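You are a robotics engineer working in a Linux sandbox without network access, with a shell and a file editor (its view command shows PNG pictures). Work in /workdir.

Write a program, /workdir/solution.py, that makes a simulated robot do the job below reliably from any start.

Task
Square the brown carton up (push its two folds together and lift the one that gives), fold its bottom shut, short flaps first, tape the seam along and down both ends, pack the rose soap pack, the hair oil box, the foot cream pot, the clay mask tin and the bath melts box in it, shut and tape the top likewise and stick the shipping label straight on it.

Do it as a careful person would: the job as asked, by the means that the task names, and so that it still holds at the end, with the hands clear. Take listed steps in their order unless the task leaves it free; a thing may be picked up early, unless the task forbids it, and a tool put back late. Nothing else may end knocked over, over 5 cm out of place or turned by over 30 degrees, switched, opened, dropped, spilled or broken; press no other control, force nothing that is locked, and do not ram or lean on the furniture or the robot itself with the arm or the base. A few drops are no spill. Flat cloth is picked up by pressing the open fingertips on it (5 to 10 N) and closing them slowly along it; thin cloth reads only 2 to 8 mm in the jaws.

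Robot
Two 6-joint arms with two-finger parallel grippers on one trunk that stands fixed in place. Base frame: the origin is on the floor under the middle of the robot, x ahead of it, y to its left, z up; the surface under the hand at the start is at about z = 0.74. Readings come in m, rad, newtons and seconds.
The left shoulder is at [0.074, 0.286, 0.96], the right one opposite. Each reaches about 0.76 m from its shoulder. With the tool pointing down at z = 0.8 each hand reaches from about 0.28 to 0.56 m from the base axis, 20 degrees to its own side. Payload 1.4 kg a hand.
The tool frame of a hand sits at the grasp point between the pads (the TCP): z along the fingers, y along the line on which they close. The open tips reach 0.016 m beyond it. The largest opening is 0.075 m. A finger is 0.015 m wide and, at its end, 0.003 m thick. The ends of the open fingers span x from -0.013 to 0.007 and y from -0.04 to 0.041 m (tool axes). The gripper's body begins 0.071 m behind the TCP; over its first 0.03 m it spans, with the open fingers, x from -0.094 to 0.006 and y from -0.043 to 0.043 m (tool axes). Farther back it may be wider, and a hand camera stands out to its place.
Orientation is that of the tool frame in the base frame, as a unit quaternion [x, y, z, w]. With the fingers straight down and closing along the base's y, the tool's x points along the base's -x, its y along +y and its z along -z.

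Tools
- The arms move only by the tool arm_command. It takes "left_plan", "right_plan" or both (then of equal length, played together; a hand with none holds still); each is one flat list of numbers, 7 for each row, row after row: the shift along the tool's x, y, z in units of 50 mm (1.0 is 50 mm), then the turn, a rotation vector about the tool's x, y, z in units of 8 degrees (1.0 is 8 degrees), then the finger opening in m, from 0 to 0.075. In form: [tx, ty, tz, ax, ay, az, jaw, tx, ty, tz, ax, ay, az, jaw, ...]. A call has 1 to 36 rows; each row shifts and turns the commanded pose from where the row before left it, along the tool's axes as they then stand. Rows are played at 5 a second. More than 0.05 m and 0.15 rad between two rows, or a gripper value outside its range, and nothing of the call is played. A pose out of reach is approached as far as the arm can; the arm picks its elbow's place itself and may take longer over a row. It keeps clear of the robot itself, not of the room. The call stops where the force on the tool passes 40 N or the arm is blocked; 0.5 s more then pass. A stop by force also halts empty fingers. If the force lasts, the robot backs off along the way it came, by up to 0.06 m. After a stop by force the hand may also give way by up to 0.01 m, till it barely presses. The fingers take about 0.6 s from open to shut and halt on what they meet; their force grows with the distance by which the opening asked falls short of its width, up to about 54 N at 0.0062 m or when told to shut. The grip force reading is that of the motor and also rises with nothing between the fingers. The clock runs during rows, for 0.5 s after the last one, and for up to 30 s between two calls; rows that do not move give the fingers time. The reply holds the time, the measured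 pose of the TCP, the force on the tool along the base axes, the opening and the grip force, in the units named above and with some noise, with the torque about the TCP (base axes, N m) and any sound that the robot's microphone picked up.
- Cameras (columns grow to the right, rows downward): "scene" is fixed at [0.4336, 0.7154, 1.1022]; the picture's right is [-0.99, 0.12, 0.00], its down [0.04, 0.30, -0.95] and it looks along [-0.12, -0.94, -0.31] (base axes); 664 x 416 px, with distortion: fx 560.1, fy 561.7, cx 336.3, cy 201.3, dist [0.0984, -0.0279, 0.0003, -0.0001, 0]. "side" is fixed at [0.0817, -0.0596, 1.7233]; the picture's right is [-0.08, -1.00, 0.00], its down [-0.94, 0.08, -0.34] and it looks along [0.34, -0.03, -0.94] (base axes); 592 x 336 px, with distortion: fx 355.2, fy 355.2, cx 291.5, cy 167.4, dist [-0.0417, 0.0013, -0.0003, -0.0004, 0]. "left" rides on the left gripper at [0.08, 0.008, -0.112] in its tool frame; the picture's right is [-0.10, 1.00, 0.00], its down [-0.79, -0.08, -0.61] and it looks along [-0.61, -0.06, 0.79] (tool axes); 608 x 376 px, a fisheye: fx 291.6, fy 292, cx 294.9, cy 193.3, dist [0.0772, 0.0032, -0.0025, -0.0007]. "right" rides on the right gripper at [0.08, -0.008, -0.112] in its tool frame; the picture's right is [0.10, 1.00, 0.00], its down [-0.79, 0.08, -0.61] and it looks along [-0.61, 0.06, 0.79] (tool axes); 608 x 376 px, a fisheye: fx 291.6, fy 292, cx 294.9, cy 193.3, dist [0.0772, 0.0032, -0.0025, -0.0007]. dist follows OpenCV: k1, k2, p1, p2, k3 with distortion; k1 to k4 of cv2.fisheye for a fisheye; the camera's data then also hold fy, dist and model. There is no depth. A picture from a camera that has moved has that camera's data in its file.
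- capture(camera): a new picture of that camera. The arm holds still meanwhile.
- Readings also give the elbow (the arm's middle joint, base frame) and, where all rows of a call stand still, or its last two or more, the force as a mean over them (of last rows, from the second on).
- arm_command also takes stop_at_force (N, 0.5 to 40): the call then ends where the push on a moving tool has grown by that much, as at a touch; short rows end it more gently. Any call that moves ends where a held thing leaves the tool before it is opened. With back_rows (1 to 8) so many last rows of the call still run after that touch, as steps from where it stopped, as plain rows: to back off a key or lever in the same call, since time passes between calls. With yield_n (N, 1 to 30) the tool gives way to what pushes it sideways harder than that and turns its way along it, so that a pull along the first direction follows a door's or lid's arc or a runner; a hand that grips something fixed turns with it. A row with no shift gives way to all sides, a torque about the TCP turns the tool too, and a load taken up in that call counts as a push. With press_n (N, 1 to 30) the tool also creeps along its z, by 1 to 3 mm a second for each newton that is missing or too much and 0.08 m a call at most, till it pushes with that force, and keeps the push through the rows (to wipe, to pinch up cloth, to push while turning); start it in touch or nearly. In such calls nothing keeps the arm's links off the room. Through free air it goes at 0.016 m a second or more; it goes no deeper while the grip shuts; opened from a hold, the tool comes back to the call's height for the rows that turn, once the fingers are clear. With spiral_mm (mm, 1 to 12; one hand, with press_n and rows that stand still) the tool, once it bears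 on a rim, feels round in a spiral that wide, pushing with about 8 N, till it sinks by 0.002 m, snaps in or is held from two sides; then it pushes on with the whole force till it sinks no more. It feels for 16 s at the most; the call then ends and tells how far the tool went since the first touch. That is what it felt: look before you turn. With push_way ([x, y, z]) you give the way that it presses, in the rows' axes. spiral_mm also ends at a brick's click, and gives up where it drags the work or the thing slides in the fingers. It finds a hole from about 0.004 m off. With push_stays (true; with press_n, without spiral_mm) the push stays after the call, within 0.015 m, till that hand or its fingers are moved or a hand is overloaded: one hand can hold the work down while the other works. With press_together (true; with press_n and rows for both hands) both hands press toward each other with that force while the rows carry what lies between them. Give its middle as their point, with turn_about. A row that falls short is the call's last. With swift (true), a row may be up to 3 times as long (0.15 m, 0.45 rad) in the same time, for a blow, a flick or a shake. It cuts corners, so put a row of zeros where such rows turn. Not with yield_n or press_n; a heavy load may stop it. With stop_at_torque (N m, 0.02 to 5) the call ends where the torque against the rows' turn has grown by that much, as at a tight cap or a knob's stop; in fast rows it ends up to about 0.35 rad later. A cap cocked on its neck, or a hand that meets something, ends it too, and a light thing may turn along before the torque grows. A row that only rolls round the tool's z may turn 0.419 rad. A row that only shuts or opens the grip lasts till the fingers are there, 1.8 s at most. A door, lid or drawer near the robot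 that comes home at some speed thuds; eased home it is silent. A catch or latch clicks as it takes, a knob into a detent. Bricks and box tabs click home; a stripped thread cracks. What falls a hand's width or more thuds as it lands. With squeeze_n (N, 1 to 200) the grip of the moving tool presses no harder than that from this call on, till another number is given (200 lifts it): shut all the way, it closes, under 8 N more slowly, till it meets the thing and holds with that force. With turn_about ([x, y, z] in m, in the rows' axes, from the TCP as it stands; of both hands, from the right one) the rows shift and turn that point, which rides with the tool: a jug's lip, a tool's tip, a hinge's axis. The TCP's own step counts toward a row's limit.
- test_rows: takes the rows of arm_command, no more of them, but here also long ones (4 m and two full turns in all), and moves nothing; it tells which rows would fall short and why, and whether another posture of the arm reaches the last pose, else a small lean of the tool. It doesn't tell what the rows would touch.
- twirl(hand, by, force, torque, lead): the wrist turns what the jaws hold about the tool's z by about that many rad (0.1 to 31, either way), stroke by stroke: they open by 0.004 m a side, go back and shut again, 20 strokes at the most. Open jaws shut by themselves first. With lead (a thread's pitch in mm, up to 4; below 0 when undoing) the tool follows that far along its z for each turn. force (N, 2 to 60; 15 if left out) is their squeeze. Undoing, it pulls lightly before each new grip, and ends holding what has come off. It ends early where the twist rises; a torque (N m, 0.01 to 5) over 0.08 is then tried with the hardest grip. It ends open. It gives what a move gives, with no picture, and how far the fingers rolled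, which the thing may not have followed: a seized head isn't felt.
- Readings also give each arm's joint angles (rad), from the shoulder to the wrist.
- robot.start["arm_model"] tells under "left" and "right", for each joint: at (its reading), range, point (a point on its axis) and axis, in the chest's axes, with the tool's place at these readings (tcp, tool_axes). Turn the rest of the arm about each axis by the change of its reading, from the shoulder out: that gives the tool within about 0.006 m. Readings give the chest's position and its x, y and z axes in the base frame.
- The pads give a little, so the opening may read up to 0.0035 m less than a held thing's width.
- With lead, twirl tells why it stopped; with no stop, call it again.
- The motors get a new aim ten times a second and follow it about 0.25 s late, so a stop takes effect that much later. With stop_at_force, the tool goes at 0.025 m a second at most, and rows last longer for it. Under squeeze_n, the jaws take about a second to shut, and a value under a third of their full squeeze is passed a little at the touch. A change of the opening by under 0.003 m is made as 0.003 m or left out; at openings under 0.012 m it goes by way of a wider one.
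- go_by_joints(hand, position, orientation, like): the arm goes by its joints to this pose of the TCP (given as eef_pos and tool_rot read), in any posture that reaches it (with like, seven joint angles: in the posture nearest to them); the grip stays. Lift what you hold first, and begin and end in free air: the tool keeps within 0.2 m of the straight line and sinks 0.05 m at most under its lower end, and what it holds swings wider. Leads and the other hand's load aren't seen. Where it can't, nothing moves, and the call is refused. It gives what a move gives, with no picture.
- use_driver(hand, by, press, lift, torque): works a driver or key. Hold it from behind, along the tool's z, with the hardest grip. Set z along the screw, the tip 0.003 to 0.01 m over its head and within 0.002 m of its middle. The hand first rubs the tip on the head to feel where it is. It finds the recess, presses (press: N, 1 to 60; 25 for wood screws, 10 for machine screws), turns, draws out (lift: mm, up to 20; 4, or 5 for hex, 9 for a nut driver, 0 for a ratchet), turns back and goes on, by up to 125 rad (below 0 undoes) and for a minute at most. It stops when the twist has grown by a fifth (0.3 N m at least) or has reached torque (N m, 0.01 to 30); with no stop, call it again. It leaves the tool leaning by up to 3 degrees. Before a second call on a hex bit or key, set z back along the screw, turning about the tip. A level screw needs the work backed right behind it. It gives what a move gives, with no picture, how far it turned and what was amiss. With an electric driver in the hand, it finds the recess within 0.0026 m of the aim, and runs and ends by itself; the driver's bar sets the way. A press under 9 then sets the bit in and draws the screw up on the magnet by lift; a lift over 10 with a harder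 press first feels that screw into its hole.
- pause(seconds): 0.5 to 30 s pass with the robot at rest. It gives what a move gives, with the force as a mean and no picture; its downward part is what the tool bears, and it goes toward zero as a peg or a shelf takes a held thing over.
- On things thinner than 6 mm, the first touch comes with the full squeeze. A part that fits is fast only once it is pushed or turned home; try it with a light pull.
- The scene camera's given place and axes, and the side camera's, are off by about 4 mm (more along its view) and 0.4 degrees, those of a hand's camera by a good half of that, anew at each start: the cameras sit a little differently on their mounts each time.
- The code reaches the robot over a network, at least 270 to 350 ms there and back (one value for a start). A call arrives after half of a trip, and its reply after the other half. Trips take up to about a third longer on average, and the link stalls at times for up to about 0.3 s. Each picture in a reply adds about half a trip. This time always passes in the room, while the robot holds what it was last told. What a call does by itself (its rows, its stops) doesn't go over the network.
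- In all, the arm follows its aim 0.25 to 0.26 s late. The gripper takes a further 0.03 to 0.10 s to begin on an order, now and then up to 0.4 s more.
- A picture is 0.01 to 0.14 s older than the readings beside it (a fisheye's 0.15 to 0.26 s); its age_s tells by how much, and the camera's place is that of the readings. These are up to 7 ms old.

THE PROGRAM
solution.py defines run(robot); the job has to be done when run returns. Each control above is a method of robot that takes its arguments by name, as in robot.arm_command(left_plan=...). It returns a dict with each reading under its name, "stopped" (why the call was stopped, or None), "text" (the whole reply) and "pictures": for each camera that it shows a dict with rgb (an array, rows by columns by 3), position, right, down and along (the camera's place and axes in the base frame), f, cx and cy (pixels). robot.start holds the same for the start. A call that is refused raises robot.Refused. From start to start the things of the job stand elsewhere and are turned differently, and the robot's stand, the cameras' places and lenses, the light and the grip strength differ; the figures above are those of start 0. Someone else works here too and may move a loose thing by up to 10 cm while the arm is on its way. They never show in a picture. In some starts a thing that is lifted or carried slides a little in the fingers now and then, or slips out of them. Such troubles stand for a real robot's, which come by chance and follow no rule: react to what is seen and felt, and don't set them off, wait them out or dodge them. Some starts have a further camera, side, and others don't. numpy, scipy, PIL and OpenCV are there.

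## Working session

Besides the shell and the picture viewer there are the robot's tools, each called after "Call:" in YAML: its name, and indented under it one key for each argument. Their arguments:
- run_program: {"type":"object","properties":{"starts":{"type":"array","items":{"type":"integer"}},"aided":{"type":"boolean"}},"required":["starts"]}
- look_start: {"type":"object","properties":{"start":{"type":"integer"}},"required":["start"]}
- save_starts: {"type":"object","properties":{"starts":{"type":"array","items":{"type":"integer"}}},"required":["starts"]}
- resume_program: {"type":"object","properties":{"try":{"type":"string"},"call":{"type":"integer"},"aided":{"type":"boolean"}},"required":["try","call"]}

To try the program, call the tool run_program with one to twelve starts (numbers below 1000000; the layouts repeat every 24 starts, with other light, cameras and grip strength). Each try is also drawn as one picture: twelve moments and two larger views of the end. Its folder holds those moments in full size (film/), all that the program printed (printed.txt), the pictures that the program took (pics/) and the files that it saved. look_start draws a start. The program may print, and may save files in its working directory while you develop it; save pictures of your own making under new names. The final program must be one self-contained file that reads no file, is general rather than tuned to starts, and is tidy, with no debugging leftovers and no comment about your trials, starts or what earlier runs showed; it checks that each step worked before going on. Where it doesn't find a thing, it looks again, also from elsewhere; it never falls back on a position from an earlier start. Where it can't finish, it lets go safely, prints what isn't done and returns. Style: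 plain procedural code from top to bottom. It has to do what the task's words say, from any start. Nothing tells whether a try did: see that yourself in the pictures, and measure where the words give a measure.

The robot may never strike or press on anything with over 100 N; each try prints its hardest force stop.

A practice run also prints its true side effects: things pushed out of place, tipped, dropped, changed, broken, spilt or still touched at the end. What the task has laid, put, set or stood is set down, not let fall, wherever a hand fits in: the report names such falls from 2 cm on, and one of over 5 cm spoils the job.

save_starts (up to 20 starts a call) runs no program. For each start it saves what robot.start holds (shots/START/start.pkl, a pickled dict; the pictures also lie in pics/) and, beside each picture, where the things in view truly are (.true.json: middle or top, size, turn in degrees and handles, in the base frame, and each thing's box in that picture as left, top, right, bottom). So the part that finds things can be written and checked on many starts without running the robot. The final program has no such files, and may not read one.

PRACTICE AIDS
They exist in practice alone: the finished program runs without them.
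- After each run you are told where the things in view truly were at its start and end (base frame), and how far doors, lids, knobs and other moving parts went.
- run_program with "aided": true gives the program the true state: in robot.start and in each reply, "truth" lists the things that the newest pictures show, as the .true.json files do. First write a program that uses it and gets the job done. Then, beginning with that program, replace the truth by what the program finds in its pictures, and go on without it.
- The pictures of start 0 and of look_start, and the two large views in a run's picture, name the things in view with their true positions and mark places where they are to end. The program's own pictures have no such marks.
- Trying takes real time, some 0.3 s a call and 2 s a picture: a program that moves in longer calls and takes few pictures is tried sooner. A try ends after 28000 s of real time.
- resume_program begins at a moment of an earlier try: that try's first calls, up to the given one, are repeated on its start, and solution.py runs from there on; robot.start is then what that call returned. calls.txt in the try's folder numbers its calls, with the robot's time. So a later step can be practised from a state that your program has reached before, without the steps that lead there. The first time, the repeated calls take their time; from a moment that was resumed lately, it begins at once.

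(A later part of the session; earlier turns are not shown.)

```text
truly, at the end (base frame, m): brown carton middle [0.425, -0.155, 0.742], turned -90.0 degrees; rose soap pack middle [0.346, 0.183, 0.754], turned -73.0 degrees; brown carton inside top [0.383, -0.155, 0.818], turned -90.0 degrees; hair oil box middle [0.415, 0.145, 0.757], turned -94.0 degrees; foot cream pot middle [0.288, 0.047, 0.759], turned 159.0 degrees; clay mask tin middle [0.437, 0.016, 0.754], turned 55.0 degrees; bath melts box middle [0.594, -0.121, 0.758], turned -72.0 degrees; shipping label middle [0.54, 0.115, 0.815], turned -90.0 degrees; purple face cloth middle [0.352, 0.385, 0.768], its own corners [[0.375, 0.497, 0.743], [0.411, 0.38, 0.745], [0.318, 0.27, 0.743], [0.416, 0.402, 0.786]], 21% lying open; brown carton back bottom flap middle [0.339, -0.305, 0.751], turned to 0.0 degrees (shut 90.0, open 0.0); brown carton back wall middle [0.425, -0.305, 0.751], turned to 178.0 degrees (shut 90.0, open 0.0); teal tape gun middle [0.459, -0.526, 0.769], turned 10.0 degrees; brown carton front bottom flap middle [0.339, -0.155, 0.742], turned to 0.0 degrees (shut 90.0, open 0.0); brown carton back top flap middle [0.511, -0.305, 0.751], turned to 0.0 degrees (shut 90.0, open 0.0); brown carton left bottom flap middle [0.343, -0.125, 0.748], turned to 0.0 degrees (shut 90.0, open 0.0); sponge middle [0.33, -0.8, 0.856]
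truly, parts that move: brown carton left bottom flap turns from 90 (shut) to 0 (open) degrees: 0 at the start, 0 to 0 on the way, 0 at the end; brown carton front bottom flap turns from 90 (shut) to 0 (open) degrees: 0 at the start, 0 to 0 on the way, 0 at the end; brown carton back bottom flap turns from 90 (shut) to 0 (open) degrees: 0 at the start, 0 to 0 on the way, 0 at the end; brown carton left wall turns from 90 (shut) to 0 (open) degrees: 2 at the start, 2 to 2 on the way, 2 at the end; brown carton back wall turns from 90 (shut) to 0 (open) degrees: 178 at the start, 178 to 178 on the way, 178 at the end; brown carton left top flap turns from 90 (shut) to 0 (open) degrees: 0 at the start, 0 to 0 on the way, 0 at the end; brown carton front top flap turns from 90 (shut) to 0 (open) degrees: 0 at the start, 0 to 0 on the way, 0 at the end; brown carton back top flap turns from 90 (shut) to 0 (open) degrees: 0 at the start, 0 to 0 on the way, 0 at the end
Trouble: the foot cream pot is not seen.
Trouble: the foot cream pot is not seen.
Trouble: the foot cream pot is not seen.
Trouble: the foot cream pot is not seen.
Trouble: the foot cream pot is not seen.
Trouble: the foot cream pot is not seen.
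Not done: find the things, bring the goods within reach, square the carton up, fold the short bottom flaps, fold the long bottom flaps, tape the bottom, turn the carton over, open its top, pack the rose soap pack, pack the hair oil box, pack the foot cream pot, pack the clay mask tin, pack the bath melts box, fold the short top flaps, fold the long top flaps, tape the top, stick the label on, put the tape gun back, draw the hands back.

start 131: the program ran to its end; ended at 1613 s after 886 calls; force stops 0; side effects: none; picture: runs/117_start131/film.png
truly, at the start (base frame, m): brown carton middle [0.441, -0.168, 0.742], turned -72.0 degrees; rose soap pack middle [0.296, 0.183, 0.754], turned -88.0 degrees; brown carton inside top [0.401, -0.181, 0.818], turned -72.0 degrees; hair oil box middle [0.325, 0.09, 0.757], turned 12.0 degrees; foot cream pot middle [0.348, 0.009, 0.759], turned 67.0 degrees; clay mask tin middle [0.436, 0.115, 0.754], turned 138.0 degrees; bath melts box middle [0.578, -0.04, 0.758], turned -62.0 degrees; shipping label middle [0.579, 0.138, 0.815], turned -76.0 degrees; brown carton left bottom flap middle [0.353, -0.165, 0.748], turned to 0.0 degrees (shut 90.0, open 0.0); brown carton front bottom flap middle [0.359, -0.195, 0.742], turned to 0.0 degrees (shut 90.0, open 0.0); brown carton left wall middle [0.432, -0.14, 0.748], turned to 2.0 degrees (shut 90.0, open 0.0); brown carton left top flap middle [0.51, -0.114, 0.748], turned to 0.0 degrees (shut 90.0, open 0.0); brown carton back bottom flap middle [0.406, -0.337, 0.751], turned to 0.0 degrees (shut 90.0, open 0.0); brown carton front top flap middle [0.523, -0.141, 0.742], turned to 0.0 degrees (shut 90.0, open 0.0); brown carton back wall middle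 [0.488, -0.311, 0.751], turned to 178.0 degrees (shut 90.0, open 0.0); brown carton back top flap middle [0.57, -0.284, 0.751], turned to 0.0 degrees (shut 90.0, open 0.0)
truly, at the end (base frame, m): brown carton middle [0.486, -0.178, 0.79], turned -62.0 degrees; shipping label middle [0.388, -0.231, 0.84], turned -152.0 degrees; purple face cloth middle [0.352, 0.384, 0.768], its own corners [[0.375, 0.497, 0.743], [0.411, 0.38, 0.745], [0.318, 0.27, 0.743], [0.416, 0.402, 0.786]], 21% lying open; brown carton back top flap middle [0.385, -0.235, 0.838], turned to 90.3 degrees (shut 90.0, open 0.0); brown carton back wall middle [0.351, -0.253, 0.79], turned to 90.7 degrees (shut 90.0, open 0.0); brown carton right top flap middle [0.451, -0.276, 0.834], turned to 90.0 degrees (shut 90.0, open 0.0); brown carton right wall middle [0.469, -0.31, 0.79], turned to 89.3 degrees (shut 90.0, open 0.0); brown carton left top flap middle [0.386, -0.155, 0.834], turned to 90.0 degrees (shut 90.0, open 0.0); brown carton front top flap middle [0.452, -0.197, 0.838], turned to 90.3 degrees (shut 90.0, open 0.0); brown carton back bottom flap middle [0.385, -0.235, 0.742], turned to 90.0 degrees (shut 90.0, open 0.0); brown carton left wall middle [0.368, -0.122, 0.79], turned to 89.3 degrees (shut 90.0, open 0.0); teal tape gun middle [0.52, -0.535, 0.769], turned 8.0 degrees; brown carton left bottom flap middle [0.386, -0.155, 0.745], turned to 89.7 degrees (shut 90.0, open 0.0); brown carton front bottom flap middle [0.452, -0.197, 0.742], turned to 90.0 degrees (shut 90.0, open 0.0); sponge middle [0.33, -0.8, 0.856]
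truly, parts that move: brown carton left bottom flap turns from 90 (shut) to 0 (open) degrees: 0 at the start, -0.1 to 130.7 on the way, 89.7 at the end; brown carton front bottom flap turns from 90 (shut) to 0 (open) degrees: 0 at the start, -1.9 to 90.3 on the way, 90 at the end; brown carton left wall turns from 90 (shut) to 0 (open) degrees: 2 at the start, 2 to 133.6 on the way, 89.3 at the end; brown carton left top flap turns from 90 (shut) to 0 (open) degrees: 0 at the start, -63.2 to 125.4 on the way, 90 at the end; brown carton back bottom flap turns from 90 (shut) to 0 (open) degrees: 0 at the start, -17.3 to 90.3 on the way, 90 at the end; brown carton front top flap turns from 90 (shut) to 0 (open) degrees: 0 at the start, -37.4 to 90.3 on the way, 90.3 at the end; brown carton back wall turns from 90 (shut) to 0 (open) degrees: 178 at the start, 46.4 to 178 on the way, 90.7 at the end; brown carton back top flap turns from 90 (shut) to 0 (open) degrees: 0 at the start, -14.6 to 90.3 on the way, 90.3 at the end
Trouble: the clay mask tin has been moved to a tight place.
The carton is packed, sealed and labelled.
```

```bash
cd /workdir; cat src/p6_things.py src/p7_survey.py | grep -v "#D"; ls runs/117_start130/pics | grep png | head -50 | tr '\n' ' '; echo; ls runs/117_start124/pics | grep png | tail -90 | tr '\n' ' '
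```

```text
# ------------------------------------------------------ the things of the job

# Colours are lists of (tone over that of the table, spread).
CARD = [((-0.4, 0.125, 0.155), (0.7, 0.055, 0.11))]
WOOD = [((-0.1, 0, 0.02), (0.45, 0.05, 0.08))]
TEAL = [((-0.6, -0.62, -0.14), (0.6, 0.2, 0.1))]
TAPE = [((-0.5, 0.25, 0.4), (0.6, 0.1, 0.16))]
PAPER = [((0.28, -0.07, -0.16), (0.5, 0.06, 0.09))]
SLATE = [((-1.2, -0.11, -0.2), (0.4, 0.07, 0.1))]
# Size, whether round, and colours.
GOODS = {
    "rose soap pack": ((0.078, 0.05, 0.028), False, [((0.1, 0.07, -0.17), (0.6, 0.06, 0.07)),
                                                     ((-0.7, 0.45, -0.25), (0.6, 0.2, 0.12))]),
    "hair oil box": ((0.092, 0.034, 0.034), False, [((-0.15, 0.07, 0.45), (0.7, 0.09, 0.16)),
                                                    ((-1.25, 0.23, 0.21), (0.35, 0.06, 0.09))]),
    "foot cream pot": ((0.05, 0.05, 0.038), True, [((0.3, -0.07, -0.18), (0.4, 0.06, 0.09)),
                                                   ((-0.4, -0.07, -0.1), (0.2, 0.03, 0.04))]),
    "clay mask tin": ((0.054, 0.054, 0.028), True, [((-0.5, -0.39, 0.08), (0.6, 0.12, 0.13))]),
    "bath melts box": ((0.056, 0.046, 0.036), False, [((-0.4, -0.22, -0.39), (0.8, 0.07, 0.11))])}
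GUN_HEIGHT = TABLE + 0.03


def lying_frame(x, y, yaw, shear):
    """The middle of a carton whose near wall lies on the table at (x, y)."""
    middle = HALF_WIDTH * np.array([cos(shear), 0, sin(shear)]) + BOARD * Z
    return flat(x, y, yaw, TABLE) @ frame(middle, turn(X, 90))


def flat_carton(x, y, yaw):
    """Two layers of board, each of a short and a long panel with their flaps."""
    blocks = []
    for start, end, low, slope in ((-0.105, 0.105, 0, 0), (0.105, 0.255, 0, 2),
                                   (-0.105, 0.045, 0.004, 2), (0.045, 0.255, 0.009, 0)):
        panel = flat(x, y, yaw, TABLE) @ frame([start, 0, low], turn(Y, -slope))
        reach = HALF_HEIGHT + FLAP - 0.002 * slope
        blocks.append(block((0, end - start), (-reach, reach), (0, BOARD), panel))
    return blocks


def good_blocks(name, x, y, yaw, z=TABLE):
    (length, across, height), is_round, _ = GOODS[name]
    return [block((-length / 2, length / 2), (-across / 2, across / 2), (0, height),
                  flat(x, y, yaw, z), is_round)]


def feeder_blocks(x, y, yaw):
    """The label at (x, y), with its length along the heading, and the feeder under it."""
    T = flat(x, y, yaw, TABLE)
    return [block((-0.057, 0.057), (-0.038, 0.038), (0.0748, 0.0754), T),
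            block((-0.022, 0.085), (-0.06, 0.06), (0, 0.074), T)]


def gun_blocks(x, y, yaw):
    """Roll, handle and roller of the tape gun that lies with its roller at (x, y)."""
    T = flat(x, y, yaw, GUN_HEIGHT)
    return [block((-0.157, -0.049), (0.006, 0.114), (-0.024, 0.024), T, True),
            block((-0.29, -0.163), (0.0205, 0.0425), (-0.016, 0.018), T),
            block((-0.012, 0.012), (-0.012, 0.012), (-0.024, 0.024), T, True)]


def card_blocks(x, y, yaw):
    """The instruction card that leans at the back of the table, and the room behind it."""
    T = flat(x, y, yaw, TABLE)
    return [block((0, 0.003), (-0.21, 0.21), (0, 0.3), T @ frame(R=turn(Y, 27))),
            block((0.01, 0.3), (-0.21, 0.21), (0, 0.02), T)]


def room_blocks(edge, right, left):
    """The shelf to the right of the table, and what may lie on the next table to its left."""
    return [block((-0.5, 1.2), (-1.2, right - 0.015), (0, 1.05)),
            block((edge + 0.05, 1.2), (left + 0.07, 1.2), (0, TABLE + 0.05))]


def ring(x, y, z, along, across, n=10):
    angles = np.arange(n) * 360 / n
    return np.c_[x + along * cos(angles), y + across * sin(angles), np.full(n, z)]


def look_of(name):
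    """A thing's shape, its coloured parts, and the headings (from, to, step) it may have."""
    if name == "carton":
        return flat_carton, [(filling(flat_carton(0, 0, 0)[2:]), CARD, 1)], (-130, -45, 12)
    if name == "card":
        before = np.vstack([grid([-0.02], np.linspace(-0.2, 0.2, 7), [TABLE]),
                            grid([0, 0.03], [-0.24, 0.24], [TABLE])])
        return (lambda x, y, yaw: card_blocks(x, y, yaw)[:1],
                [(filling(card_blocks(0, 0, 0)[:1], 5), PAPER, 0.7), (before, WOOD, 0.3)],
                (-30, 31, 10))
    if name == "gun":
        top = GUN_HEIGHT + 0.024
        return gun_blocks, [(filling(gun_blocks(0, 0, 0)[1:2], 3), TEAL, 0.4),
                            (ring(-0.103, 0.06, top, 0.022, 0.022, 6), TEAL, 0.3),
                            (ring(-0.103, 0.06, top, 0.046, 0.046), TAPE, 0.3)], (-50, 70, 10)
    if name == "label":
        label, feeder = feeder_blocks(0, 0, 0)
        return (lambda x, y, yaw: feeder_blocks(x, y, yaw)[:1],
                [(filling([label]), PAPER, 0.5), (filling([feeder], 3), SLATE + PAPER, 0.3),
                 (ring(0.03, 0, TABLE + 0.02, 0.05, 0.05), SLATE, 0.2)], (-60, 70, 15))
    (length, across, height), is_round, colours = GOODS[name]
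    around = ring(0, 0, TABLE, 0.6 * length + 0.025, 0.6 * across + 0.025)
    body = filling(good_blocks(name, 0, 0, 0), 3)
    if is_round:
        body = np.vstack([ring(0, 0, TABLE + height, r * length, r * length, 8) for r in (0.2, 0.42)])
    return (lambda x, y, yaw: good_blocks(name, x, y, yaw), [(body, colours, 0.65), (around, WOOD, 0.35)],
            (0, 1, 0) if is_round else (0, 180, 30))


def locate(name, pics, xs, ys, count=3):
    """The best place of a thing within ranges of x and y, and how well it fits there."""
    shape, parts, (first, last, step) = look_of(name)
    cover = [b for other, some in S["things"].items() if other != name for b in some]
    middle = np.mean([T[:3, 3] for T, _, _ in shape(0, 0, 0)], 0)

    def taken(places):
        return block_gap(put(flat(*places.T), np.array([[*middle, 0.017]])), cover) < 0

    pitch = 0.02 if name in GOODS else 0.03
    places = grid(np.arange(*xs, pitch), np.arange(*ys, pitch), np.arange(first, last, step or 1))
    places, best = places[~taken(places) | taken(places).all()], (-1.0, None)
    starts = search(pics, parts, places, (pitch, pitch, step), count)
    if last == 180:
        (x, y, yaw), colour = starts[0]
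        starts += [((x + along * cos(yaw), y + along * sin(yaw), yaw + more), colour)
                   for along, more in ((0, -22), (0, 22), (0, 90), (0.012, 0), (-0.012, 0))]
    elif name in GOODS:
        starts += [(starts[0][0] + off, starts[0][1]) for off in ring(0, 0, 0, 0.014, 0.014, 4)]
    for place, colour in starts:
        place, share, _ = fit(pics, shape, place, (0.015, 0.015, step or 0.01), cover,
                              (12, 8, 5, 3, 2.5))
        odd = taken(place) if name in GOODS else not first - 8 < place[2] < last
        quality = min(colour, 0.4) * 2.5 * share * (0.5 if odd else 1)
        best = max(best, (quality, place), key=lambda each: each[0])
    return best[1], best[0]


def table_edge(pics):
    """How far ahead the table begins."""
    xs = np.arange(0.1, 0.5, 0.004)
    lines = grid(xs, np.arange(-0.5, 0.15, 0.02), [TABLE]).reshape(len(xs), -1, 3)
    wood = colour_scores(pics, [likeness(pic, WOOD) for pic in pics], lines)
    return xs[np.argmax(wood[4:] - wood[:-4] + 0.5 * wood[4:] - xs[:-4] - wood[:-4]) + 2]


def table_side(pics, xs, ys):
    """At which of some ys, which run outward, the table ends."""
    lines = grid(ys, xs, [TABLE])[:, [1, 0, 2]].reshape(len(ys), -1, 3)
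    wood = colour_scores(pics, [likeness(pic, WOOD) for pic in pics], lines)
    beyond = np.maximum.accumulate(wood[::-1])[::-1]
    return ys[np.argmax((wood[:-4] + 0.04) / (beyond[4:] + 0.04)) + 2]


def remember(name, place):
    whole = {"label": feeder_blocks, "card": card_blocks}.get(name, look_of(name)[0])
    S["places"][name], S["things"][name] = place, whole(*place)


# ------------------------------------------------------- survey and calibration

# Postures (degrees) that look at the table and show up the faults of each joint.
SURVEY = {
    "left": [[8, 30, 129, 73, 19, 45], [0, 26, 158, -77, 16, 68], [15, 44, 123, -71, 28, -98],
             [13, 57, 48, 72, 32, -81], [36, 37, 74, 50, 52, 56], [62, 46, 65, 75, 120, 67],
             [74, 47, 71, 79, 132, -79], [68, 49, 65, 60, 140, -106],
             [52, -27, 164, -36, 130, -38], [42, -27, 149, -21, 77, 111]],
    "right": [[-8, -28, 138, 64, 95, 54], [-22, -8, 168, -26, 32, 57], [-20, 11, 166, -54, 29, -104],
              [-22, -19, 125, 14, 49, -93], [-17, 54, 44, 79, 86, -75], [-3, 58, 47, 79, 46, 58],
              [54, 40, 97, 68, 151, 39], [71, 37, 102, -5, 168, 108], [68, 31, 114, 77, 145, -96],
              [20, 0, 110, 50, 95, 0]]}


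def survey_pictures():
    S["things"] = {"unseen": [block((0.15, 0.9), (-0.8, 0.8), (TABLE, 0.83))],
                   "card": card_blocks(0.53, -0.4, 0) + card_blocks(0.53, 0, 0)}
    for hand in HANDS:
        park(hand)
    pics = [snap(name) for name in fixed_cameras()]
    for hand in HANDS:
        for q in np.radians(SURVEY[hand]):
            travel(hand, true_chain(hand, q)[0], exact=False)
            pics.append(snap(hand))
        park(hand)
    return pics


# An arm's faults: joint offsets, footing, camera mount, sag and play of the joints.
USUAL_FAULT = np.r_[0, 0.25, 0, 0, 0, 0, 0.001, 0, 0, 0, -0.85, 0, 0.001, 0, 0.001, 0, 0, 0,
                    0.037, 0.043, 0.37, 0.7, 0.1, 0.04, 0, 0.11, 0.08, 0.05]
FAULT_SPREAD = np.r_[0.5, 0.4, 0.4, 3, 2, 2, [0.0012] * 3, 0.1, 0.4, 0.01, 0.0015, 0.0015,
                     0.0025, [0.2] * 3, 0.01, 0.03, 0.07, 0.2, 0.4, [0.06] * 5]
STAND_SPREAD = np.r_[[0.005] * 3, [0.4] * 3]


def matched_features(pics):
    """Pairs of sight lines (picture, picture, line, line) to the same spot of the room."""
    sift = cv2.SIFT_create(contrastThreshold=0.02)
    features = {}
    for k, pic in enumerate(pics):
        if pic["name"] in HANDS:
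            grey = cv2.resize(cv2.cvtColor(pic["rgb"], cv2.COLOR_RGB2GRAY), None,
                              fx=1.5, fy=1.5, interpolation=cv2.INTER_CUBIC)
            free = cv2.resize(cv2.erode(pic["free"], np.ones((7, 7))), grey.shape[::-1])
            spots, looks = sift.detectAndCompute(grey, free)
            if len(spots) > 5:
                pixels = (np.array([spot.pt for spot in spots]) + 0.25) / 1.5 - 0.5
                features[k] = sight_lines(pic, pixels), np.sqrt(looks / looks.sum(1)[:, None])
    pairs = []
    for i, j in itertools.combinations(features, 2):
        unlike = 1 - features[i][1] @ features[j][1].T
        best, ranked = unlike.argmin(1), np.sort(unlike, 1)
        good = (ranked[:, 0] < 0.55 * ranked[:, 1]) & (unlike.argmin(0)[best] == range(len(best)))
        a, b = features[i][0][good], features[j][0][best[good]]
        A, B = pics[i]["T"], pics[j]["T"]
        skew = np.cross(a @ A[:3, :3].T, b @ B[:3, :3].T) @ unit(B[:3, 3] - A[:3, 3])
        pairs += [(i, j, *a[k], *b[k]) for k in np.flatnonzero(np.abs(skew) < 0.15)[:40]]
    return np.array(pairs)


def pair_misses(frames, pairs):
    """By how many pixels the two sight lines of each pair pass each other."""
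    A, B = frames[pairs[:, 0].astype(int)], frames[pairs[:, 1].astype(int)]
    a = np.einsum("nij,nj->ni", A[:, :3, :3], pairs[:, 2:5])
    b = np.einsum("nij,nj->ni", B[:, :3, :3], pairs[:, 5:8])
    base = unit(B[:, :3, 3] - A[:, :3, 3])
    norm = np.sqrt(2.001 - (a * base).sum(1) ** 2 - (b * base).sum(1) ** 2)
    return 290 * (np.cross(a, b) * base).sum(1) / norm


def calibrate(pics, pairs, things, reaches):
    """Fit the faults of arms and cameras, and the places of things {name: shape}."""
    cameras = [*HANDS, *fixed_cameras()]
    spreads = [FAULT_SPREAD if name in HANDS else STAND_SPREAD for name in cameras]
    spreads += [[0.02, 0.02, 5]] * len(things)
    cuts = np.cumsum([len(each) for each in spreads])[:-1]
    spread = np.concatenate(spreads)
    v = np.concatenate([S["fault"][name] for name in cameras]
                       + [S["places"][name] for name in things])
    prior = np.r_[USUAL_FAULT, USUAL_FAULT, 0 * v[56:cuts[len(cameras) - 1] if things else None],
                  v[len(v) - 3 * len(things):]]
    groups = {name: [k for k, pic in enumerate(pics) if pic["name"] == name] for name in cameras}

    def unpack(w):
        values = dict(zip([*cameras, *things], np.split(w, cuts)))
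        frames = np.zeros((len(pics), 4, 4))
        for name, group in groups.items():
            every = {key: np.array([pics[k].get(key) for k in group]) for key in ("q", "given")}
            frames[group] = camera_frame(dict(every, name=name), values[name])
        return values, frames, [b for name in things for b in things[name](*values[name])]

    def misses(w):
        _, frames, blocks = unpack(w)
        edges = edge_misses(pics, frames, blocks, found) if found else []
        return np.r_[pair_misses(frames, pairs), edges]

    for reach in reaches:
        found = sightings(pics, unpack(v)[2], (), reach) if things else []
        weights = np.concatenate([np.ones(len(pairs))] + [0.5 * each[-1] for each in found])
        v, left, _ = robust_step(misses, v, prior, spread, weights, 0.3 * reach)
        values, frames, _ = unpack(v)
        for pic, T in zip(pics, frames):
            pic["T"], pic["eye"] = T, T[:3, 3]
    S["fault"].update({name: values[name] for name in cameras})
    S["places"].update({name: values[name] for name in things})
    for pic in pics:
        develop(pic)
    return np.mean(np.abs(left) < 1.5)


def find(name, pics, xs, ys, needed):
    """Find a thing within ranges, if need be with pictures of its likeliest place and of others."""
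    for attempt in range(4):
        place, quality = locate(name, pics, xs, ys, 4 + 2 * attempt)
        if quality > needed * (1 - 0.15 * attempt):
            return remember(name, place)
        spot = (np.mean(xs), ys[attempt - 1] * 0.5 + np.mean(ys) * 0.5) if attempt % 3 else place[:2]
        pics += other_views(np.r_[spot, TABLE], 0.24)
    raise Failed("the %s is not seen" % name)


def survey():
    """Calibrate arms and cameras on the room, and find all things of the job."""
    pics = survey_pictures()
    S["things"] = {}
    pairs = matched_features(pics)
    calibrate(pics, pairs, {}, (50, 25, 12, 6, 4))
    balance(pics)
    find("carton", pics, (0.22, 0.65), (-0.42, 0.1), 0.15)
    calibrate(pics, pairs, {"carton": flat_carton}, (16, 10, 6, 4, 3))
    S["lower"] = (0, 0, 0, 0)
    expect(flat_carton, *S["places"]["carton"])
    S["edge"] = edge = table_edge(pics)
    with contextlib.suppress(Failed):
        find("card", pics, (edge + 0.25, edge + 0.6), (-0.5, 0.15), 0.15)
    for hand, spot in (("left", (edge + 0.14, 0.1)), ("left", (edge + 0.26, -0.02)), ("right", (edge + 0.33, -0.2))):
        pics += other_views(np.r_[spot, TABLE], 0.22, [hand])
    find("gun", pics, (edge + 0.2, edge + 0.55), (-0.8, -0.2), 0.4)
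    x, y, _ = S["places"]["gun"]
    side = table_side(pics, x + np.arange(-0.2, 0.3, 0.02), y - np.arange(0, 0.24, 0.004))
    S["left side"] = table_side(pics, edge + np.arange(0.02, 0.3, 0.01), np.arange(0.04, 0.45, 0.004))
    S["room"] = room_blocks(edge, side, S["left side"])
    for name in ("label", *GOODS):
        find(name, pics, (edge, edge + 0.5), (-0.35, 0.45), 0.4)


000_left.png 000_right.png 000_scene.png 000_side.png 003_scene.png 004_side.png 007_left.png 010_left.png 013_left.png 017_left.png 020_left.png 022_left.png 025_left.png 027_left.png 030_left.png 033_left.png 037_right.png 040_right.png 043_right.png 045_right.png 048_right.png 051_right.png 054_right.png 057_right.png 061_right.png 064_right.png 068_left.png 071_left.png 075_right.png 080_left.png 083_right.png 088_left.png 091_right.png 095_left.png 099_right.png 103_left.png 106_right.png 110_left.png 114_right.png 116_scene.png 117_side.png 119_left.png 121_left.png 124_left.png 126_left.png 128_left.png 131_left.png 133_left.png 135_left.png 137_left.png 
301_side.png 302_left.png 326_scene.png 327_side.png 328_left.png 330_scene.png 331_side.png 332_left.png 348_scene.png 349_side.png 350_left.png 351_right.png 357_scene.png 358_side.png 359_right.png 361_scene.png 362_side.png 363_right.png 365_scene.png 366_side.png 367_right.png 378_scene.png 379_side.png 380_right.png 393_scene.png 394_side.png 400_scene.png 401_side.png 402_right.png 404_scene.png 405_side.png 406_right.png 408_right.png 411_right.png 414_right.png 420_scene.png 421_side.png 427_scene.png 428_side.png 429_right.png 431_scene.png 432_side.png 433_right.png 435_right.png 438_right.png 441_right.png 447_scene.png 448_side.png 454_scene.png 455_side.png 456_right.png 458_scene.png 459_side.png 460_right.png 462_right.png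 465_right.png 468_right.png 474_scene.png 475_side.png 481_scene.png 482_side.png 483_right.png 485_scene.png 486_side.png 487_right.png 489_right.png 492_right.png 495_right.png 501_scene.png 502_side.png 508_scene.png 509_side.png 510_right.png 512_scene.png 513_side.png 514_right.png 516_right.png 519_right.png 522_right.png 528_scene.png 529_side.png 535_scene.png 536_side.png 537_right.png 539_scene.png 540_side.png 541_right.png 543_right.png 546_right.png 549_right.png 
```

View /workdir/runs/117_start124/film.png

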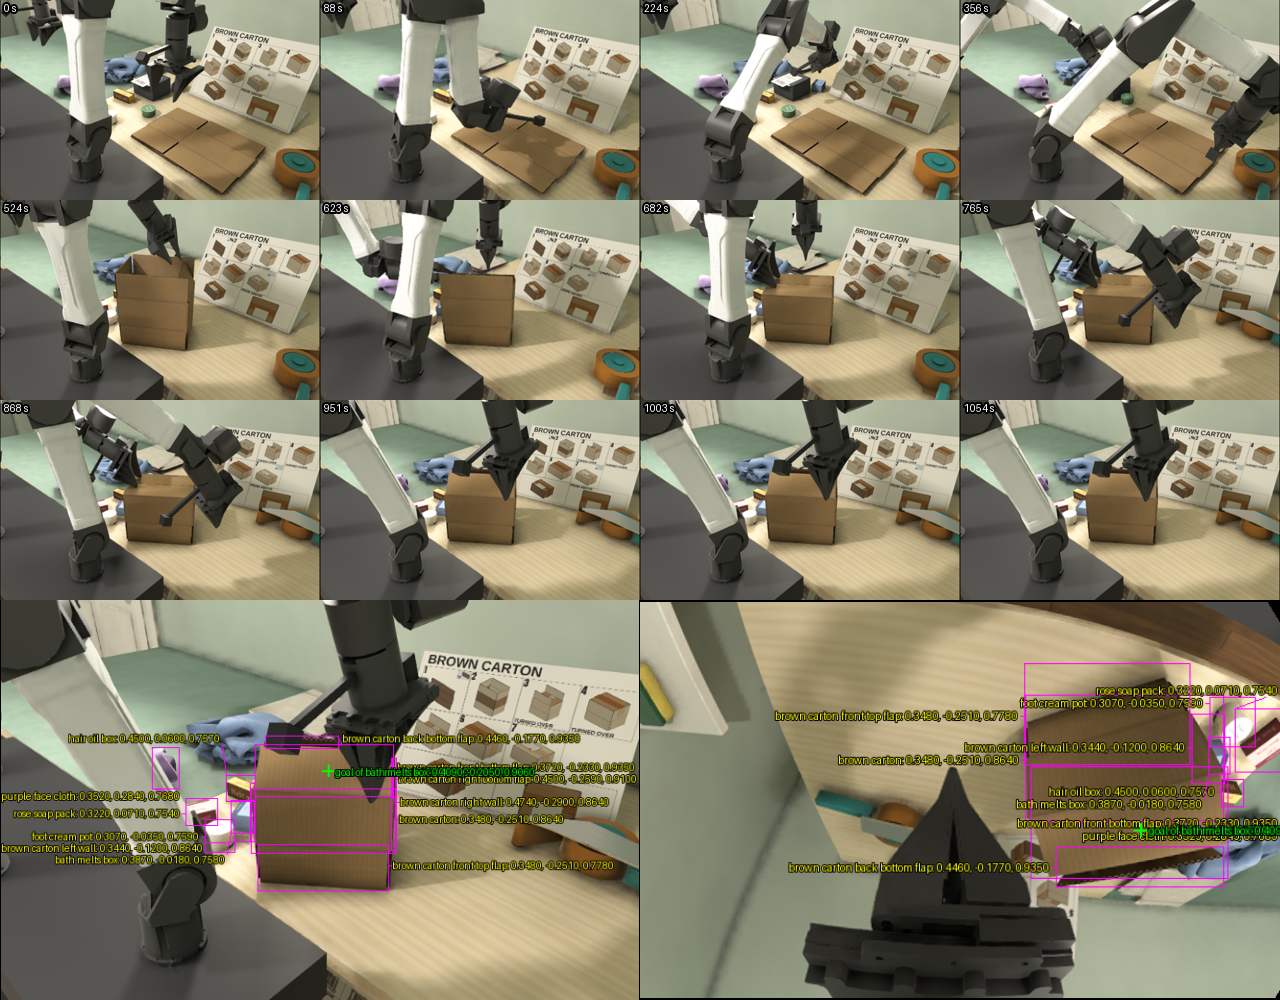

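View /workdir/runs/117_start130/film.png

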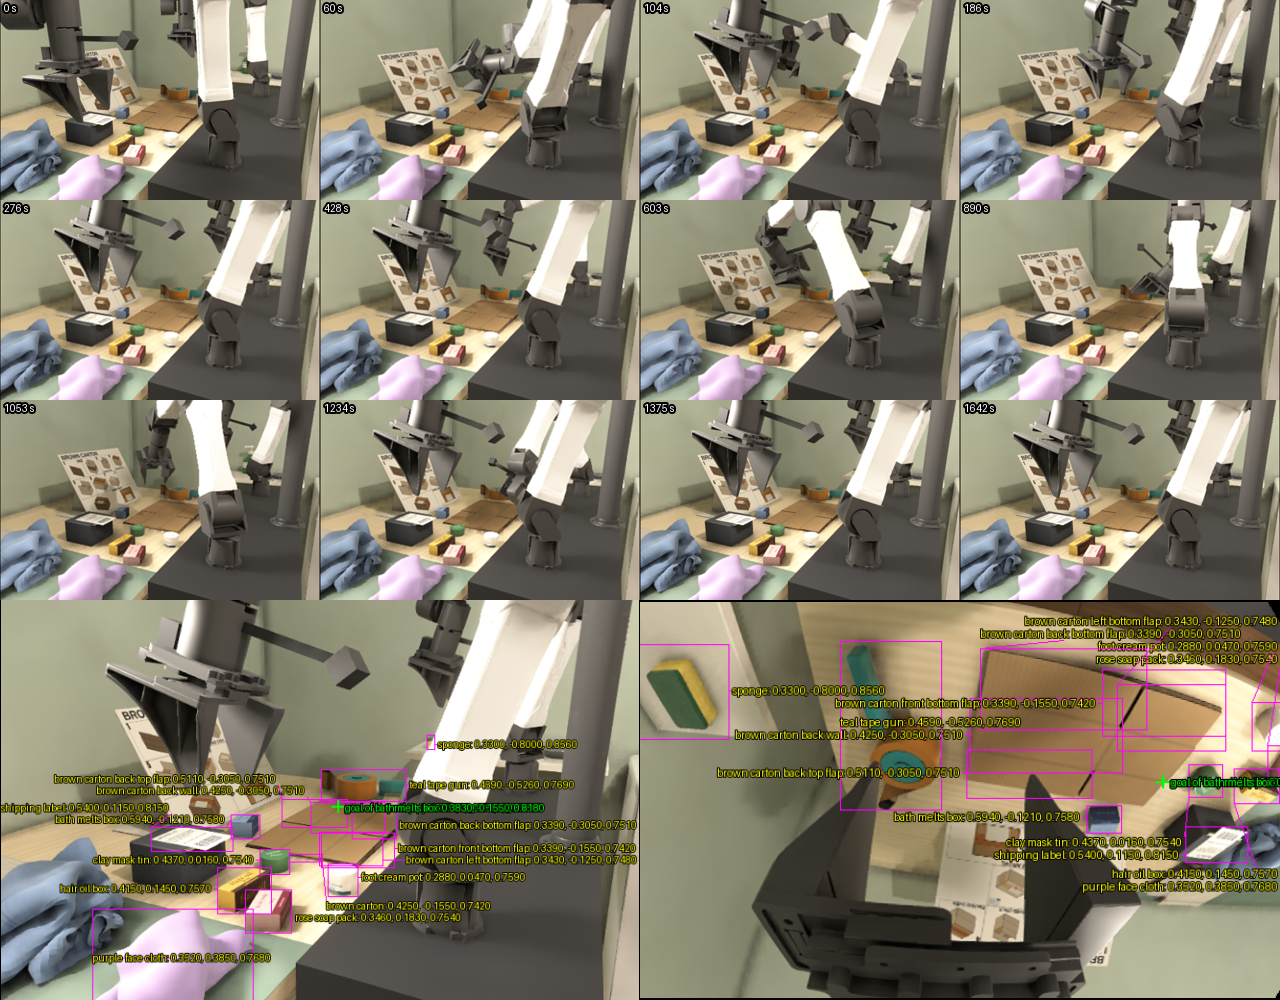

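```bash
cd /workdir; grep -v "#D" src/p4_vision.py; grep -n "def search" -A32 src/p5_fit.py; grep -n "def fit" -A40 src/p5_fit.py; grep -n "def see_thing" -A32 src/*.py | cut -d- -f3-; grep -n "def true_chain" -B22 -A22 src/p[12]*.py | cut -d- -f3-; grep -n "def joints_for" -A25 src/p*.py | cut -d- -f3-; grep -n "def begin" -A22 src/p*.py | cut -d- -f3-; cat off.py; ls shots | tr '\n' ' '
```

```text
# ------------------------------------------------------------------ pictures

def given_frame(shot):
    R = np.array([shot["right"], shot["down"], shot["along"]], float).T
    return frame(shot["position"], Rotation.from_matrix(R).as_matrix())


def camera_frame(pic, fault):
    """Where a camera truly was, given the faults of its arm or of its stand."""
    if pic["name"] in HANDS:
        tool = true_chain(pic["name"], pic["q"], fault)[0]
        return tool @ S["mount"][pic["name"]] @ nudge(fault[12:18])
    return pic["given"] @ nudge(fault)


def project(pic, points, T=None):
    T = pic["T"] if T is None else T
    seen = (points - T[:3, 3]) @ T[:3, :3]
    k = pic["dist"]
    if pic["model"] == "fisheye":
        r = np.hypot(seen[..., 0], seen[..., 1]) + 1e-12
        t = np.arctan2(r, seen[..., 2])
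        scale = t * np.polyval([*k[::-1], 1], np.minimum(t * t, 2.5)) / r
        x, y = seen[..., 0] * scale, seen[..., 1] * scale
    else:
        depth = np.maximum(seen[..., 2], 1e-3)
        a, b = seen[..., 0] / depth, seen[..., 1] / depth
        r2 = np.minimum(a * a + b * b, 1.5)
        scale = np.polyval([k[4], k[1], k[0], 1], r2)
        x = a * scale + 2 * k[2] * a * b + k[3] * (r2 + 2 * a * a)
        y = b * scale + 2 * k[3] * a * b + k[2] * (r2 + 2 * b * b)
    return np.stack([pic["f"] * x + pic["cx"], pic["fy"] * y + pic["cy"]], -1)


def sight_lines(pic, pixels):
    """Directions through pixels, in the camera's axes."""
    K = np.array([[pic["f"], 0, pic["cx"]], [0, pic["fy"], pic["cy"]], [0, 0, 1]])
    lens = cv2.fisheye if pic["model"] == "fisheye" else cv2
    plain = lens.undistortPoints(np.reshape(pixels, (-1, 1, 2)).astype(float), K, pic["dist"])
    return unit(np.c_[plain[:, 0], np.ones(len(plain))])


def develop(pic):
    """Place the camera by the present calibration, and blot out the robot."""
    name = pic["name"]
    pic["T"] = camera_frame(pic, S["fault"][name])
    pic["eye"] = pic["T"][:3, 3]
    pic["free"] = np.ones(pic["rgb"].shape[:2], np.uint8)
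    for hand, (q, opening) in pic["arms"].items():
        balls = arm_balls(hand, q, opening, with_load=False)
        balls = balls if pic["held"][hand] is None else np.vstack(
            [balls, put(true_chain(hand, q)[0], pic["held"][hand])])
        balls[:, 3] += 0.002 if hand == name else 0.007
        rays = balls[:, :3] - pic["eye"]
        balls = balls[unit(rays) @ pic["T"][:3, 2] > 0.2]
        rays = balls[:, :3] - pic["eye"]
        across = unit(np.cross(rays, pic["T"][:3, 1]))
        rim = sum(wave(np.arange(0, 360, 30))[:, None] * side[:, None]
                  for wave, side in ((cos, across), (sin, unit(np.cross(rays, across)))))
        outlines = project(pic, balls[:, None, :3] + 1.05 * balls[:, None, 3:] * rim)
        for outline in outlines[np.linalg.norm(rays, axis=1) > 1.5 * balls[:, 3]]:
            cv2.fillConvexPoly(pic["free"], outline.clip(-9999, 9999).astype(np.int32), 0)
    logs = np.log(cv2.GaussianBlur(pic["rgb"].astype(np.float32), (0, 0), 0.7) + 8)
    pic["tone"] = logs @ np.float32([[1 / 3, 1, 0], [1 / 3, -1, 1], [1 / 3, 0, -1]])
    return pic


def snap(name):
    """A new picture. Its tone holds brightness, redness and yellowness as logarithms."""
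    shot = S["robot"].capture(camera=name)["pictures"][name]
    pic = {key: shot[key] for key in ("rgb", "f", "cx", "cy")}
    pic.update(name=name, given=given_frame(shot), fy=shot.get("fy", shot["f"]),
               model=shot.get("model"), dist=np.array(shot.get("dist", np.zeros(5)), float),
               arms={hand: (joints(hand), width(hand)) for hand in HANDS},
               held=dict(S["held"]))
    if name in HANDS:
        pic["q"] = solve_arm(name, pic["given"] @ inverse(S["mount"][name]))[0]
    return develop(pic)


def fixed_cameras():
    return [name for name in S["fault"] if name not in HANDS]


178:def search(pics, parts, places, steps, count=1):
179-    """The level places (x, y, yaw) at which parts (points, colours, weight) show best."""
180-    maps = [[likeness(pic, colours) for pic in pics] for _, colours, _ in parts]
181-
182-    def scores_of(some):
183-        frames = flat(*some.T)
184-        return np.prod([(colour_scores(pics, like, apply(frames, points)) + 0.01) ** weight
185-                        for (points, _, weight), like in zip(parts, maps)], 0)
186-
187-    places = np.array(places, float)
188-    scores, found = scores_of(places), []
189-    while len(found) < count and scores.max() > -1:
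190-        best = places[scores.argmax()]
191-        scores[np.linalg.norm((places - best) * [1, 1, 0.001], axis=1) < 0.07] = -1
192-        for part in (0.5, 0.25, 0.125):
193-            near = best + part * grid(*[(-d, 0, d) if d else (0,) for d in steps])
194-            values = scores_of(near)
195-            best = near[values.argmax()]
196-        found.append((best, values.max()))
197-    return found
198-
199-
125:def fit(pics, shape, guess, spread, cover=(), reaches=(8, 5, 3, 2.5)):
126-    """Fit shape(*values) to the edges. Gives the values, the share of edges met and the doubt."""
127-    v, spread = np.array(guess, float), np.array(spread, float)
128-    frames = [pic["T"] for pic in pics]
129-    for reach in reaches:
130-        found = sightings(pics, shape(*v), cover, reach)
131-        if not found:
132-            return v, 0.0, spread
133-        weights = np.concatenate([each[-1] for each in found])
134-        v, left, doubt = robust_step(lambda w: edge_misses(pics, frames, shape(*w), found),
135-                                     v, np.array(guess), spread, weights, 0.3 * reach)
136-    return v, (weights * (np.abs(left) < 1.4)).sum() / (len(weights) + 10), doubt
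137-
138-
139-def balance(pics):
140-    """Take each camera's white from the bare table, which is less red than the carton on it."""
141-    spots = grid(np.arange(0.3, 0.64, 0.01), np.arange(-0.6, 0.15, 0.01), [TABLE])
142-    for name in {pic["name"] for pic in pics}:
143-        tones = np.vstack([pic["tone"][row[seen], column[seen]] for pic in pics
144-                           for (row, column), seen in [in_view(pic, spots)] if pic["name"] == name])
145-        reds = np.arange(-0.3, 0.5, 0.005)[:, None]
146-        wood, carton = (np.abs(tones[:, 1] - reds - more) < 0.025 for more in (0, 0.115))
147-        tones = tones[wood[np.argmax(wood.sum(1) * carton.sum(1))]]
148-        S["white"][name] = np.median(tones[tones[:, 0] > np.percentile(tones[:, 0], 40)], 0)
149-
150-
151-def likeness(pic, colours):
152-    """How much each pixel is like one of some colours (mean tone, spread)."""
153-    tone = pic["tone"] - np.float32(S["white"][pic["name"]])
154-    return np.max([np.exp(-0.5 * (((tone - np.float32(mean)) / np.float32(spread)) ** 2).sum(2))
155-                   for mean, spread in colours], 0)
156-
157-
158-def filling(blocks, n=4):
159-    """Points that fill some blocks."""
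160-    points = []
161-    for T, half, is_round in blocks:
162-        cube = grid(*[np.linspace(-0.85, 0.85, n) if size > 0.006 else [0] for size in half])
163-        if is_round:
164-            cube = cube[np.hypot(cube[:, 0], cube[:, 1]) < 0.95]
165-        points.append(apply(T, cube * half))
src/p8_track.py:144:def see_thing(name, *hands):
    """Find a thing on the table anew. Tells whether it has moved."""
    before = S["places"][name]
    pics = snaps(*hands)
    for attempt in range(4):
        if attempt:
            aside = 0.06 * (attempt - 1) * turn(Z, 150 * attempt)[0]
            pics += other_views(np.r_[before[:2], TABLE] + aside, 0.24)
        place = sight_of(name, pics, attempt)
        if place is not None:
            remember(name, place)
            distance = np.linalg.norm((place - before)[:2])
            if S["lost"] == name:
                S["lost"] = None
            elif name == "gun" and distance > 0.025 and "gun's own place" in S:
                S["gun's own place"] = S["gun's own place"] + place - before
            return distance > 0.015
    raise Failed("the %s is not seen" % name)


def approach(hovers, opening, name="carton"):
    """Bring hands to the poses that hovers() gives, anew if the thing turns out to have moved."""
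    for _ in range(4):
        poses = hovers()
        for hand in sorted(poses, key=lambda hand: -ease(hand, poses[hand], opening, [name])):
            travel(hand, poses[hand], opening, exact=False)
        if not (see_carton(*poses) if name == "carton" else see_thing(name, *poses)):
            return
    raise Failed("the %s does not stay in its place" % name)


def joint_error(hand, q, fault):
    """How far the joints truly are from their readings: offset, sag and play."""
    T, places, axes = chain(hand, q)
    lumps = np.concatenate([(places[..., 1:4, :] + places[..., 2:5, :]) / 2,
                            places[..., 4:5, :],
                            apply(T, [[-0.03, 0, -0.09]])], -2)
    weights = 9.81 * np.triu(np.ones((5, 5))) * [1.4, 1.0, 0.45, 0.4, 0.7]
    lever = weights @ lumps - weights.sum(1)[:, None] * places[..., 1:, :]
    torque = (np.cross(Z, lever) * axes[..., 1:, :]).sum(-1)
    error = np.zeros(np.shape(q)) + fault[:6]
    error[..., 1:] += fault[18:23] * torque + fault[23:28] * np.tanh(torque / 0.05)
    return np.radians(error)


def footing(hand, fault):
    """How the arm truly stands. Its readings are about right low in front of it."""
    trusted = frame([0.46, 0.29 * SIDE[hand], 0.78], pointing(-Z, -X))
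    q = solve_arm(hand, trusted)[0]
    tool = chain(hand, q + joint_error(hand, q, fault))[0]
    return frame(trusted[:3, 3]) @ nudge(fault[6:12]) @ frame(-tool[:3, 3])


src/p1_base.py:201:def true_chain(hand, q, fault=None):
    """Where the tool, the joints and the wrist's motor truly are at these readings."""
    fault = S["fault"][hand] if fault is None else fault
    T, places, axes = chain(hand, q + joint_error(hand, q, fault))
    places[..., 5, :] += 0.055 * SIDE[hand] * axes[..., 4, :]
    base = footing(hand, fault)
    return base @ T, apply(base, places)


def joints_for(hand, T):
    """The readings at which the tool truly has a pose, and the room left (rad)."""
    fault = S["fault"][hand]
    true, spare = solve_arm(hand, inverse(footing(hand, fault)) @ T)
    q = true - joint_error(hand, true, fault)
    low, high = np.minimum(q, true) - LOWEST, HIGHEST - np.maximum(q, true)
    return q, np.minimum(np.minimum(low, high).min(-1), 10 * spare - 0.05)


def giving(hand, q, force, point):
    """How far the soft joints give to a force on a point of the tool frame."""
    T, places, axes = chain(hand, q)
    return np.cross(axes, apply(T, point)[..., None, :] - places) @ force / STIFFNESS

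src/p1_base.py:210:def joints_for(hand, T):
    """The readings at which the tool truly has a pose, and the room left (rad)."""
    fault = S["fault"][hand]
    true, spare = solve_arm(hand, inverse(footing(hand, fault)) @ T)
    q = true - joint_error(hand, true, fault)
    low, high = np.minimum(q, true) - LOWEST, HIGHEST - np.maximum(q, true)
    return q, np.minimum(np.minimum(low, high).min(-1), 10 * spare - 0.05)


def giving(hand, q, force, point):
    """How far the soft joints give to a force on a point of the tool frame."""
    T, places, axes = chain(hand, q)
    return np.cross(axes, apply(T, point)[..., None, :] - places) @ force / STIFFNESS


def loaded(hand, T, force, point):
    """The pose to ask of the soft joints so that at T a point pushes with a force."""
    q = joints_for(hand, T)[0]
    bent = q + giving(hand, q, force, apply(inverse(T), point))
    return T @ inverse(chain(hand, q)[0]) @ chain(hand, bent)[0]


src/p3_motion.py:316:def begin(robot):
    S.clear()
    S.update(robot=robot, reading=robot.start, heard=[], things={}, room=[], places={},
             sent={}, aim={}, trim={}, mount={}, fixed={}, white={}, load=None, shape=None, taped=False, lost=None,
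             fault=dict.fromkeys(robot.start["pictures"], np.zeros(6)),
             jaw=dict.fromkeys(HANDS, OPEN), held=dict.fromkeys(HANDS),
             weight=dict.fromkeys(HANDS, (0 * Z, Z)))
    S["fault"].update(left=USUAL_FAULT, right=USUAL_FAULT)
    for hand in HANDS:
        rebase(hand)
        S["sent"][hand] = chain(hand, joints(hand))[0]
        S["mount"][hand] = inverse(pose(hand)) @ given_frame(robot.start["pictures"][hand])


import sys,glob; sys.path[:0]=['/workdir','/workdir/tmp']
import lib; from lib import *; from fake import Fake; import model; from tools_m import montage
D['stdout']=1
def loadrun(k):
    d=sorted(glob.glob('runs/%s*'%k))[-1]; P,s=pickle.load(open(d+'/pics.pkl','rb')); n=int(d.split('start')[1]); S.clear(); S.update(s); S['shape']=globals().get(S.get('shape')); S['robot']=Fake(n%24); S['fault']=dict.fromkeys(HANDS,USUAL_FAULT) if k.startswith('045') else S['fault']; return [develop(p) for p in P],n
def overlay(pic,blocks,cover=(),s=1,im=None):
    if im is None: im=cv2.resize(pic['rgb'][:,:,::-1],None,fx=s,fy=s,interpolation=cv2.INTER_CUBIC); e=cv2.resize(cv2.morphologyEx(pic['free'],cv2.MORPH_GRADIENT,np.ones((2,2))),im.shape[1::-1]); im[e>0]=(255,255,0)
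    m=edge_marks(pic,blocks,cover)
    for p in (project(pic,mark_points(blocks,m))+0.5)*s-0.5: cv2.circle(im,tuple(np.round(p*8).astype(int).tolist()),10,(0,0,255),-1,cv2.LINE_AA,3)
    return im
def prep(n):
    P,s=pickle.load(open('tmp/prep%d.pkl'%n,'rb')); S.clear(); S.update(s); S['robot']=Fake(n%24); return P
def crops(pics,c,B,k,w=140,h=110,s=2,cover=()):
    sc=[in_view(p,c+grid([-.04,0,.04],[-.04,.04],[0]))[1].mean()**3/np.linalg.norm(p['eye']-c) for p in pics]; out=[]
    for i in np.argsort(sc)[::-1][:k]:
        p=pics[i]; x,y=project(p,c[None])[0].astype(int); x0=np.clip(x-w,0,p['rgb'].shape[1]-2*w); y0=np.clip(y-h,0,p['rgb'].shape[0]-2*h); out.append(overlay(p,B,cover,s=s)[s*y0:s*(y0+2*h),s*x0:s*(x0+2*w)])
    return out
def ortho(pics,z=TABLE,x=(0.1,0.95),y=(-0.8,0.6),r=0.0025):
    xs=np.arange(x[1],x[0],-r); ys=np.arange(y[1],y[0],-r); P=np.stack([*np.meshgrid(xs,ys,indexing='ij'),np.full((len(xs),len(ys)),z)],-1); st=[]
    for p in pics:
        (a,b),s=in_view(p,P); im=p['rgb'][a,b].astype(np.float32); im[~s]=np.nan; st.append(im)
    import warnings; warnings.simplefilter('ignore'); im=np.nan_to_num(np.nanmedian(st,0))[:,:,::-1].astype(np.uint8).copy()
    for v in np.arange(0.1,1,0.1): cv2.line(im,(0,int((x[1]-v)/r)),(12,int((x[1]-v)/r)),(0,0,255))
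    return im
def st(run,k):
    s=pickle.load(open('runs/%s/mark_%s.pkl'%(run,k),'rb'))[0]; S.clear(); S.update(s); S['robot']=Fake(int(run.split('start')[1])%24); S['shape']=globals().get(S['shape'])
def why(hand,P,opening):
    q,room=joints_for(hand,np.array(P)); B=arm_balls(hand,q,opening); T=P[0]
    return 'lean %d head %d room %s q %s %s'%(np.degrees(np.arccos(-T[2,2])),np.degrees(np.arctan2(T[1,2],T[0,2])),room.round(2),np.degrees(q[0]).round(),{n[:5]:g for n,b in S['things'].items() for g in [round(1000*float(block_gap(B,b).min()))] if g<25})
0 1 10 11 12 13 14 15 16 17 18 19 2 20 21 22 23 24 25 26 27 28 29 3 30 31 32 33 34 35 36 37 38 39 4 40 41 42 43 5 6 7 8 9 
```

Call:
save_starts:
  starts: [130]

```text
shots/130: start.pkl, pics/000_scene.true.json, pics/000_right.true.json, pics/000_left.true.json, pics/000_side.true.json
```

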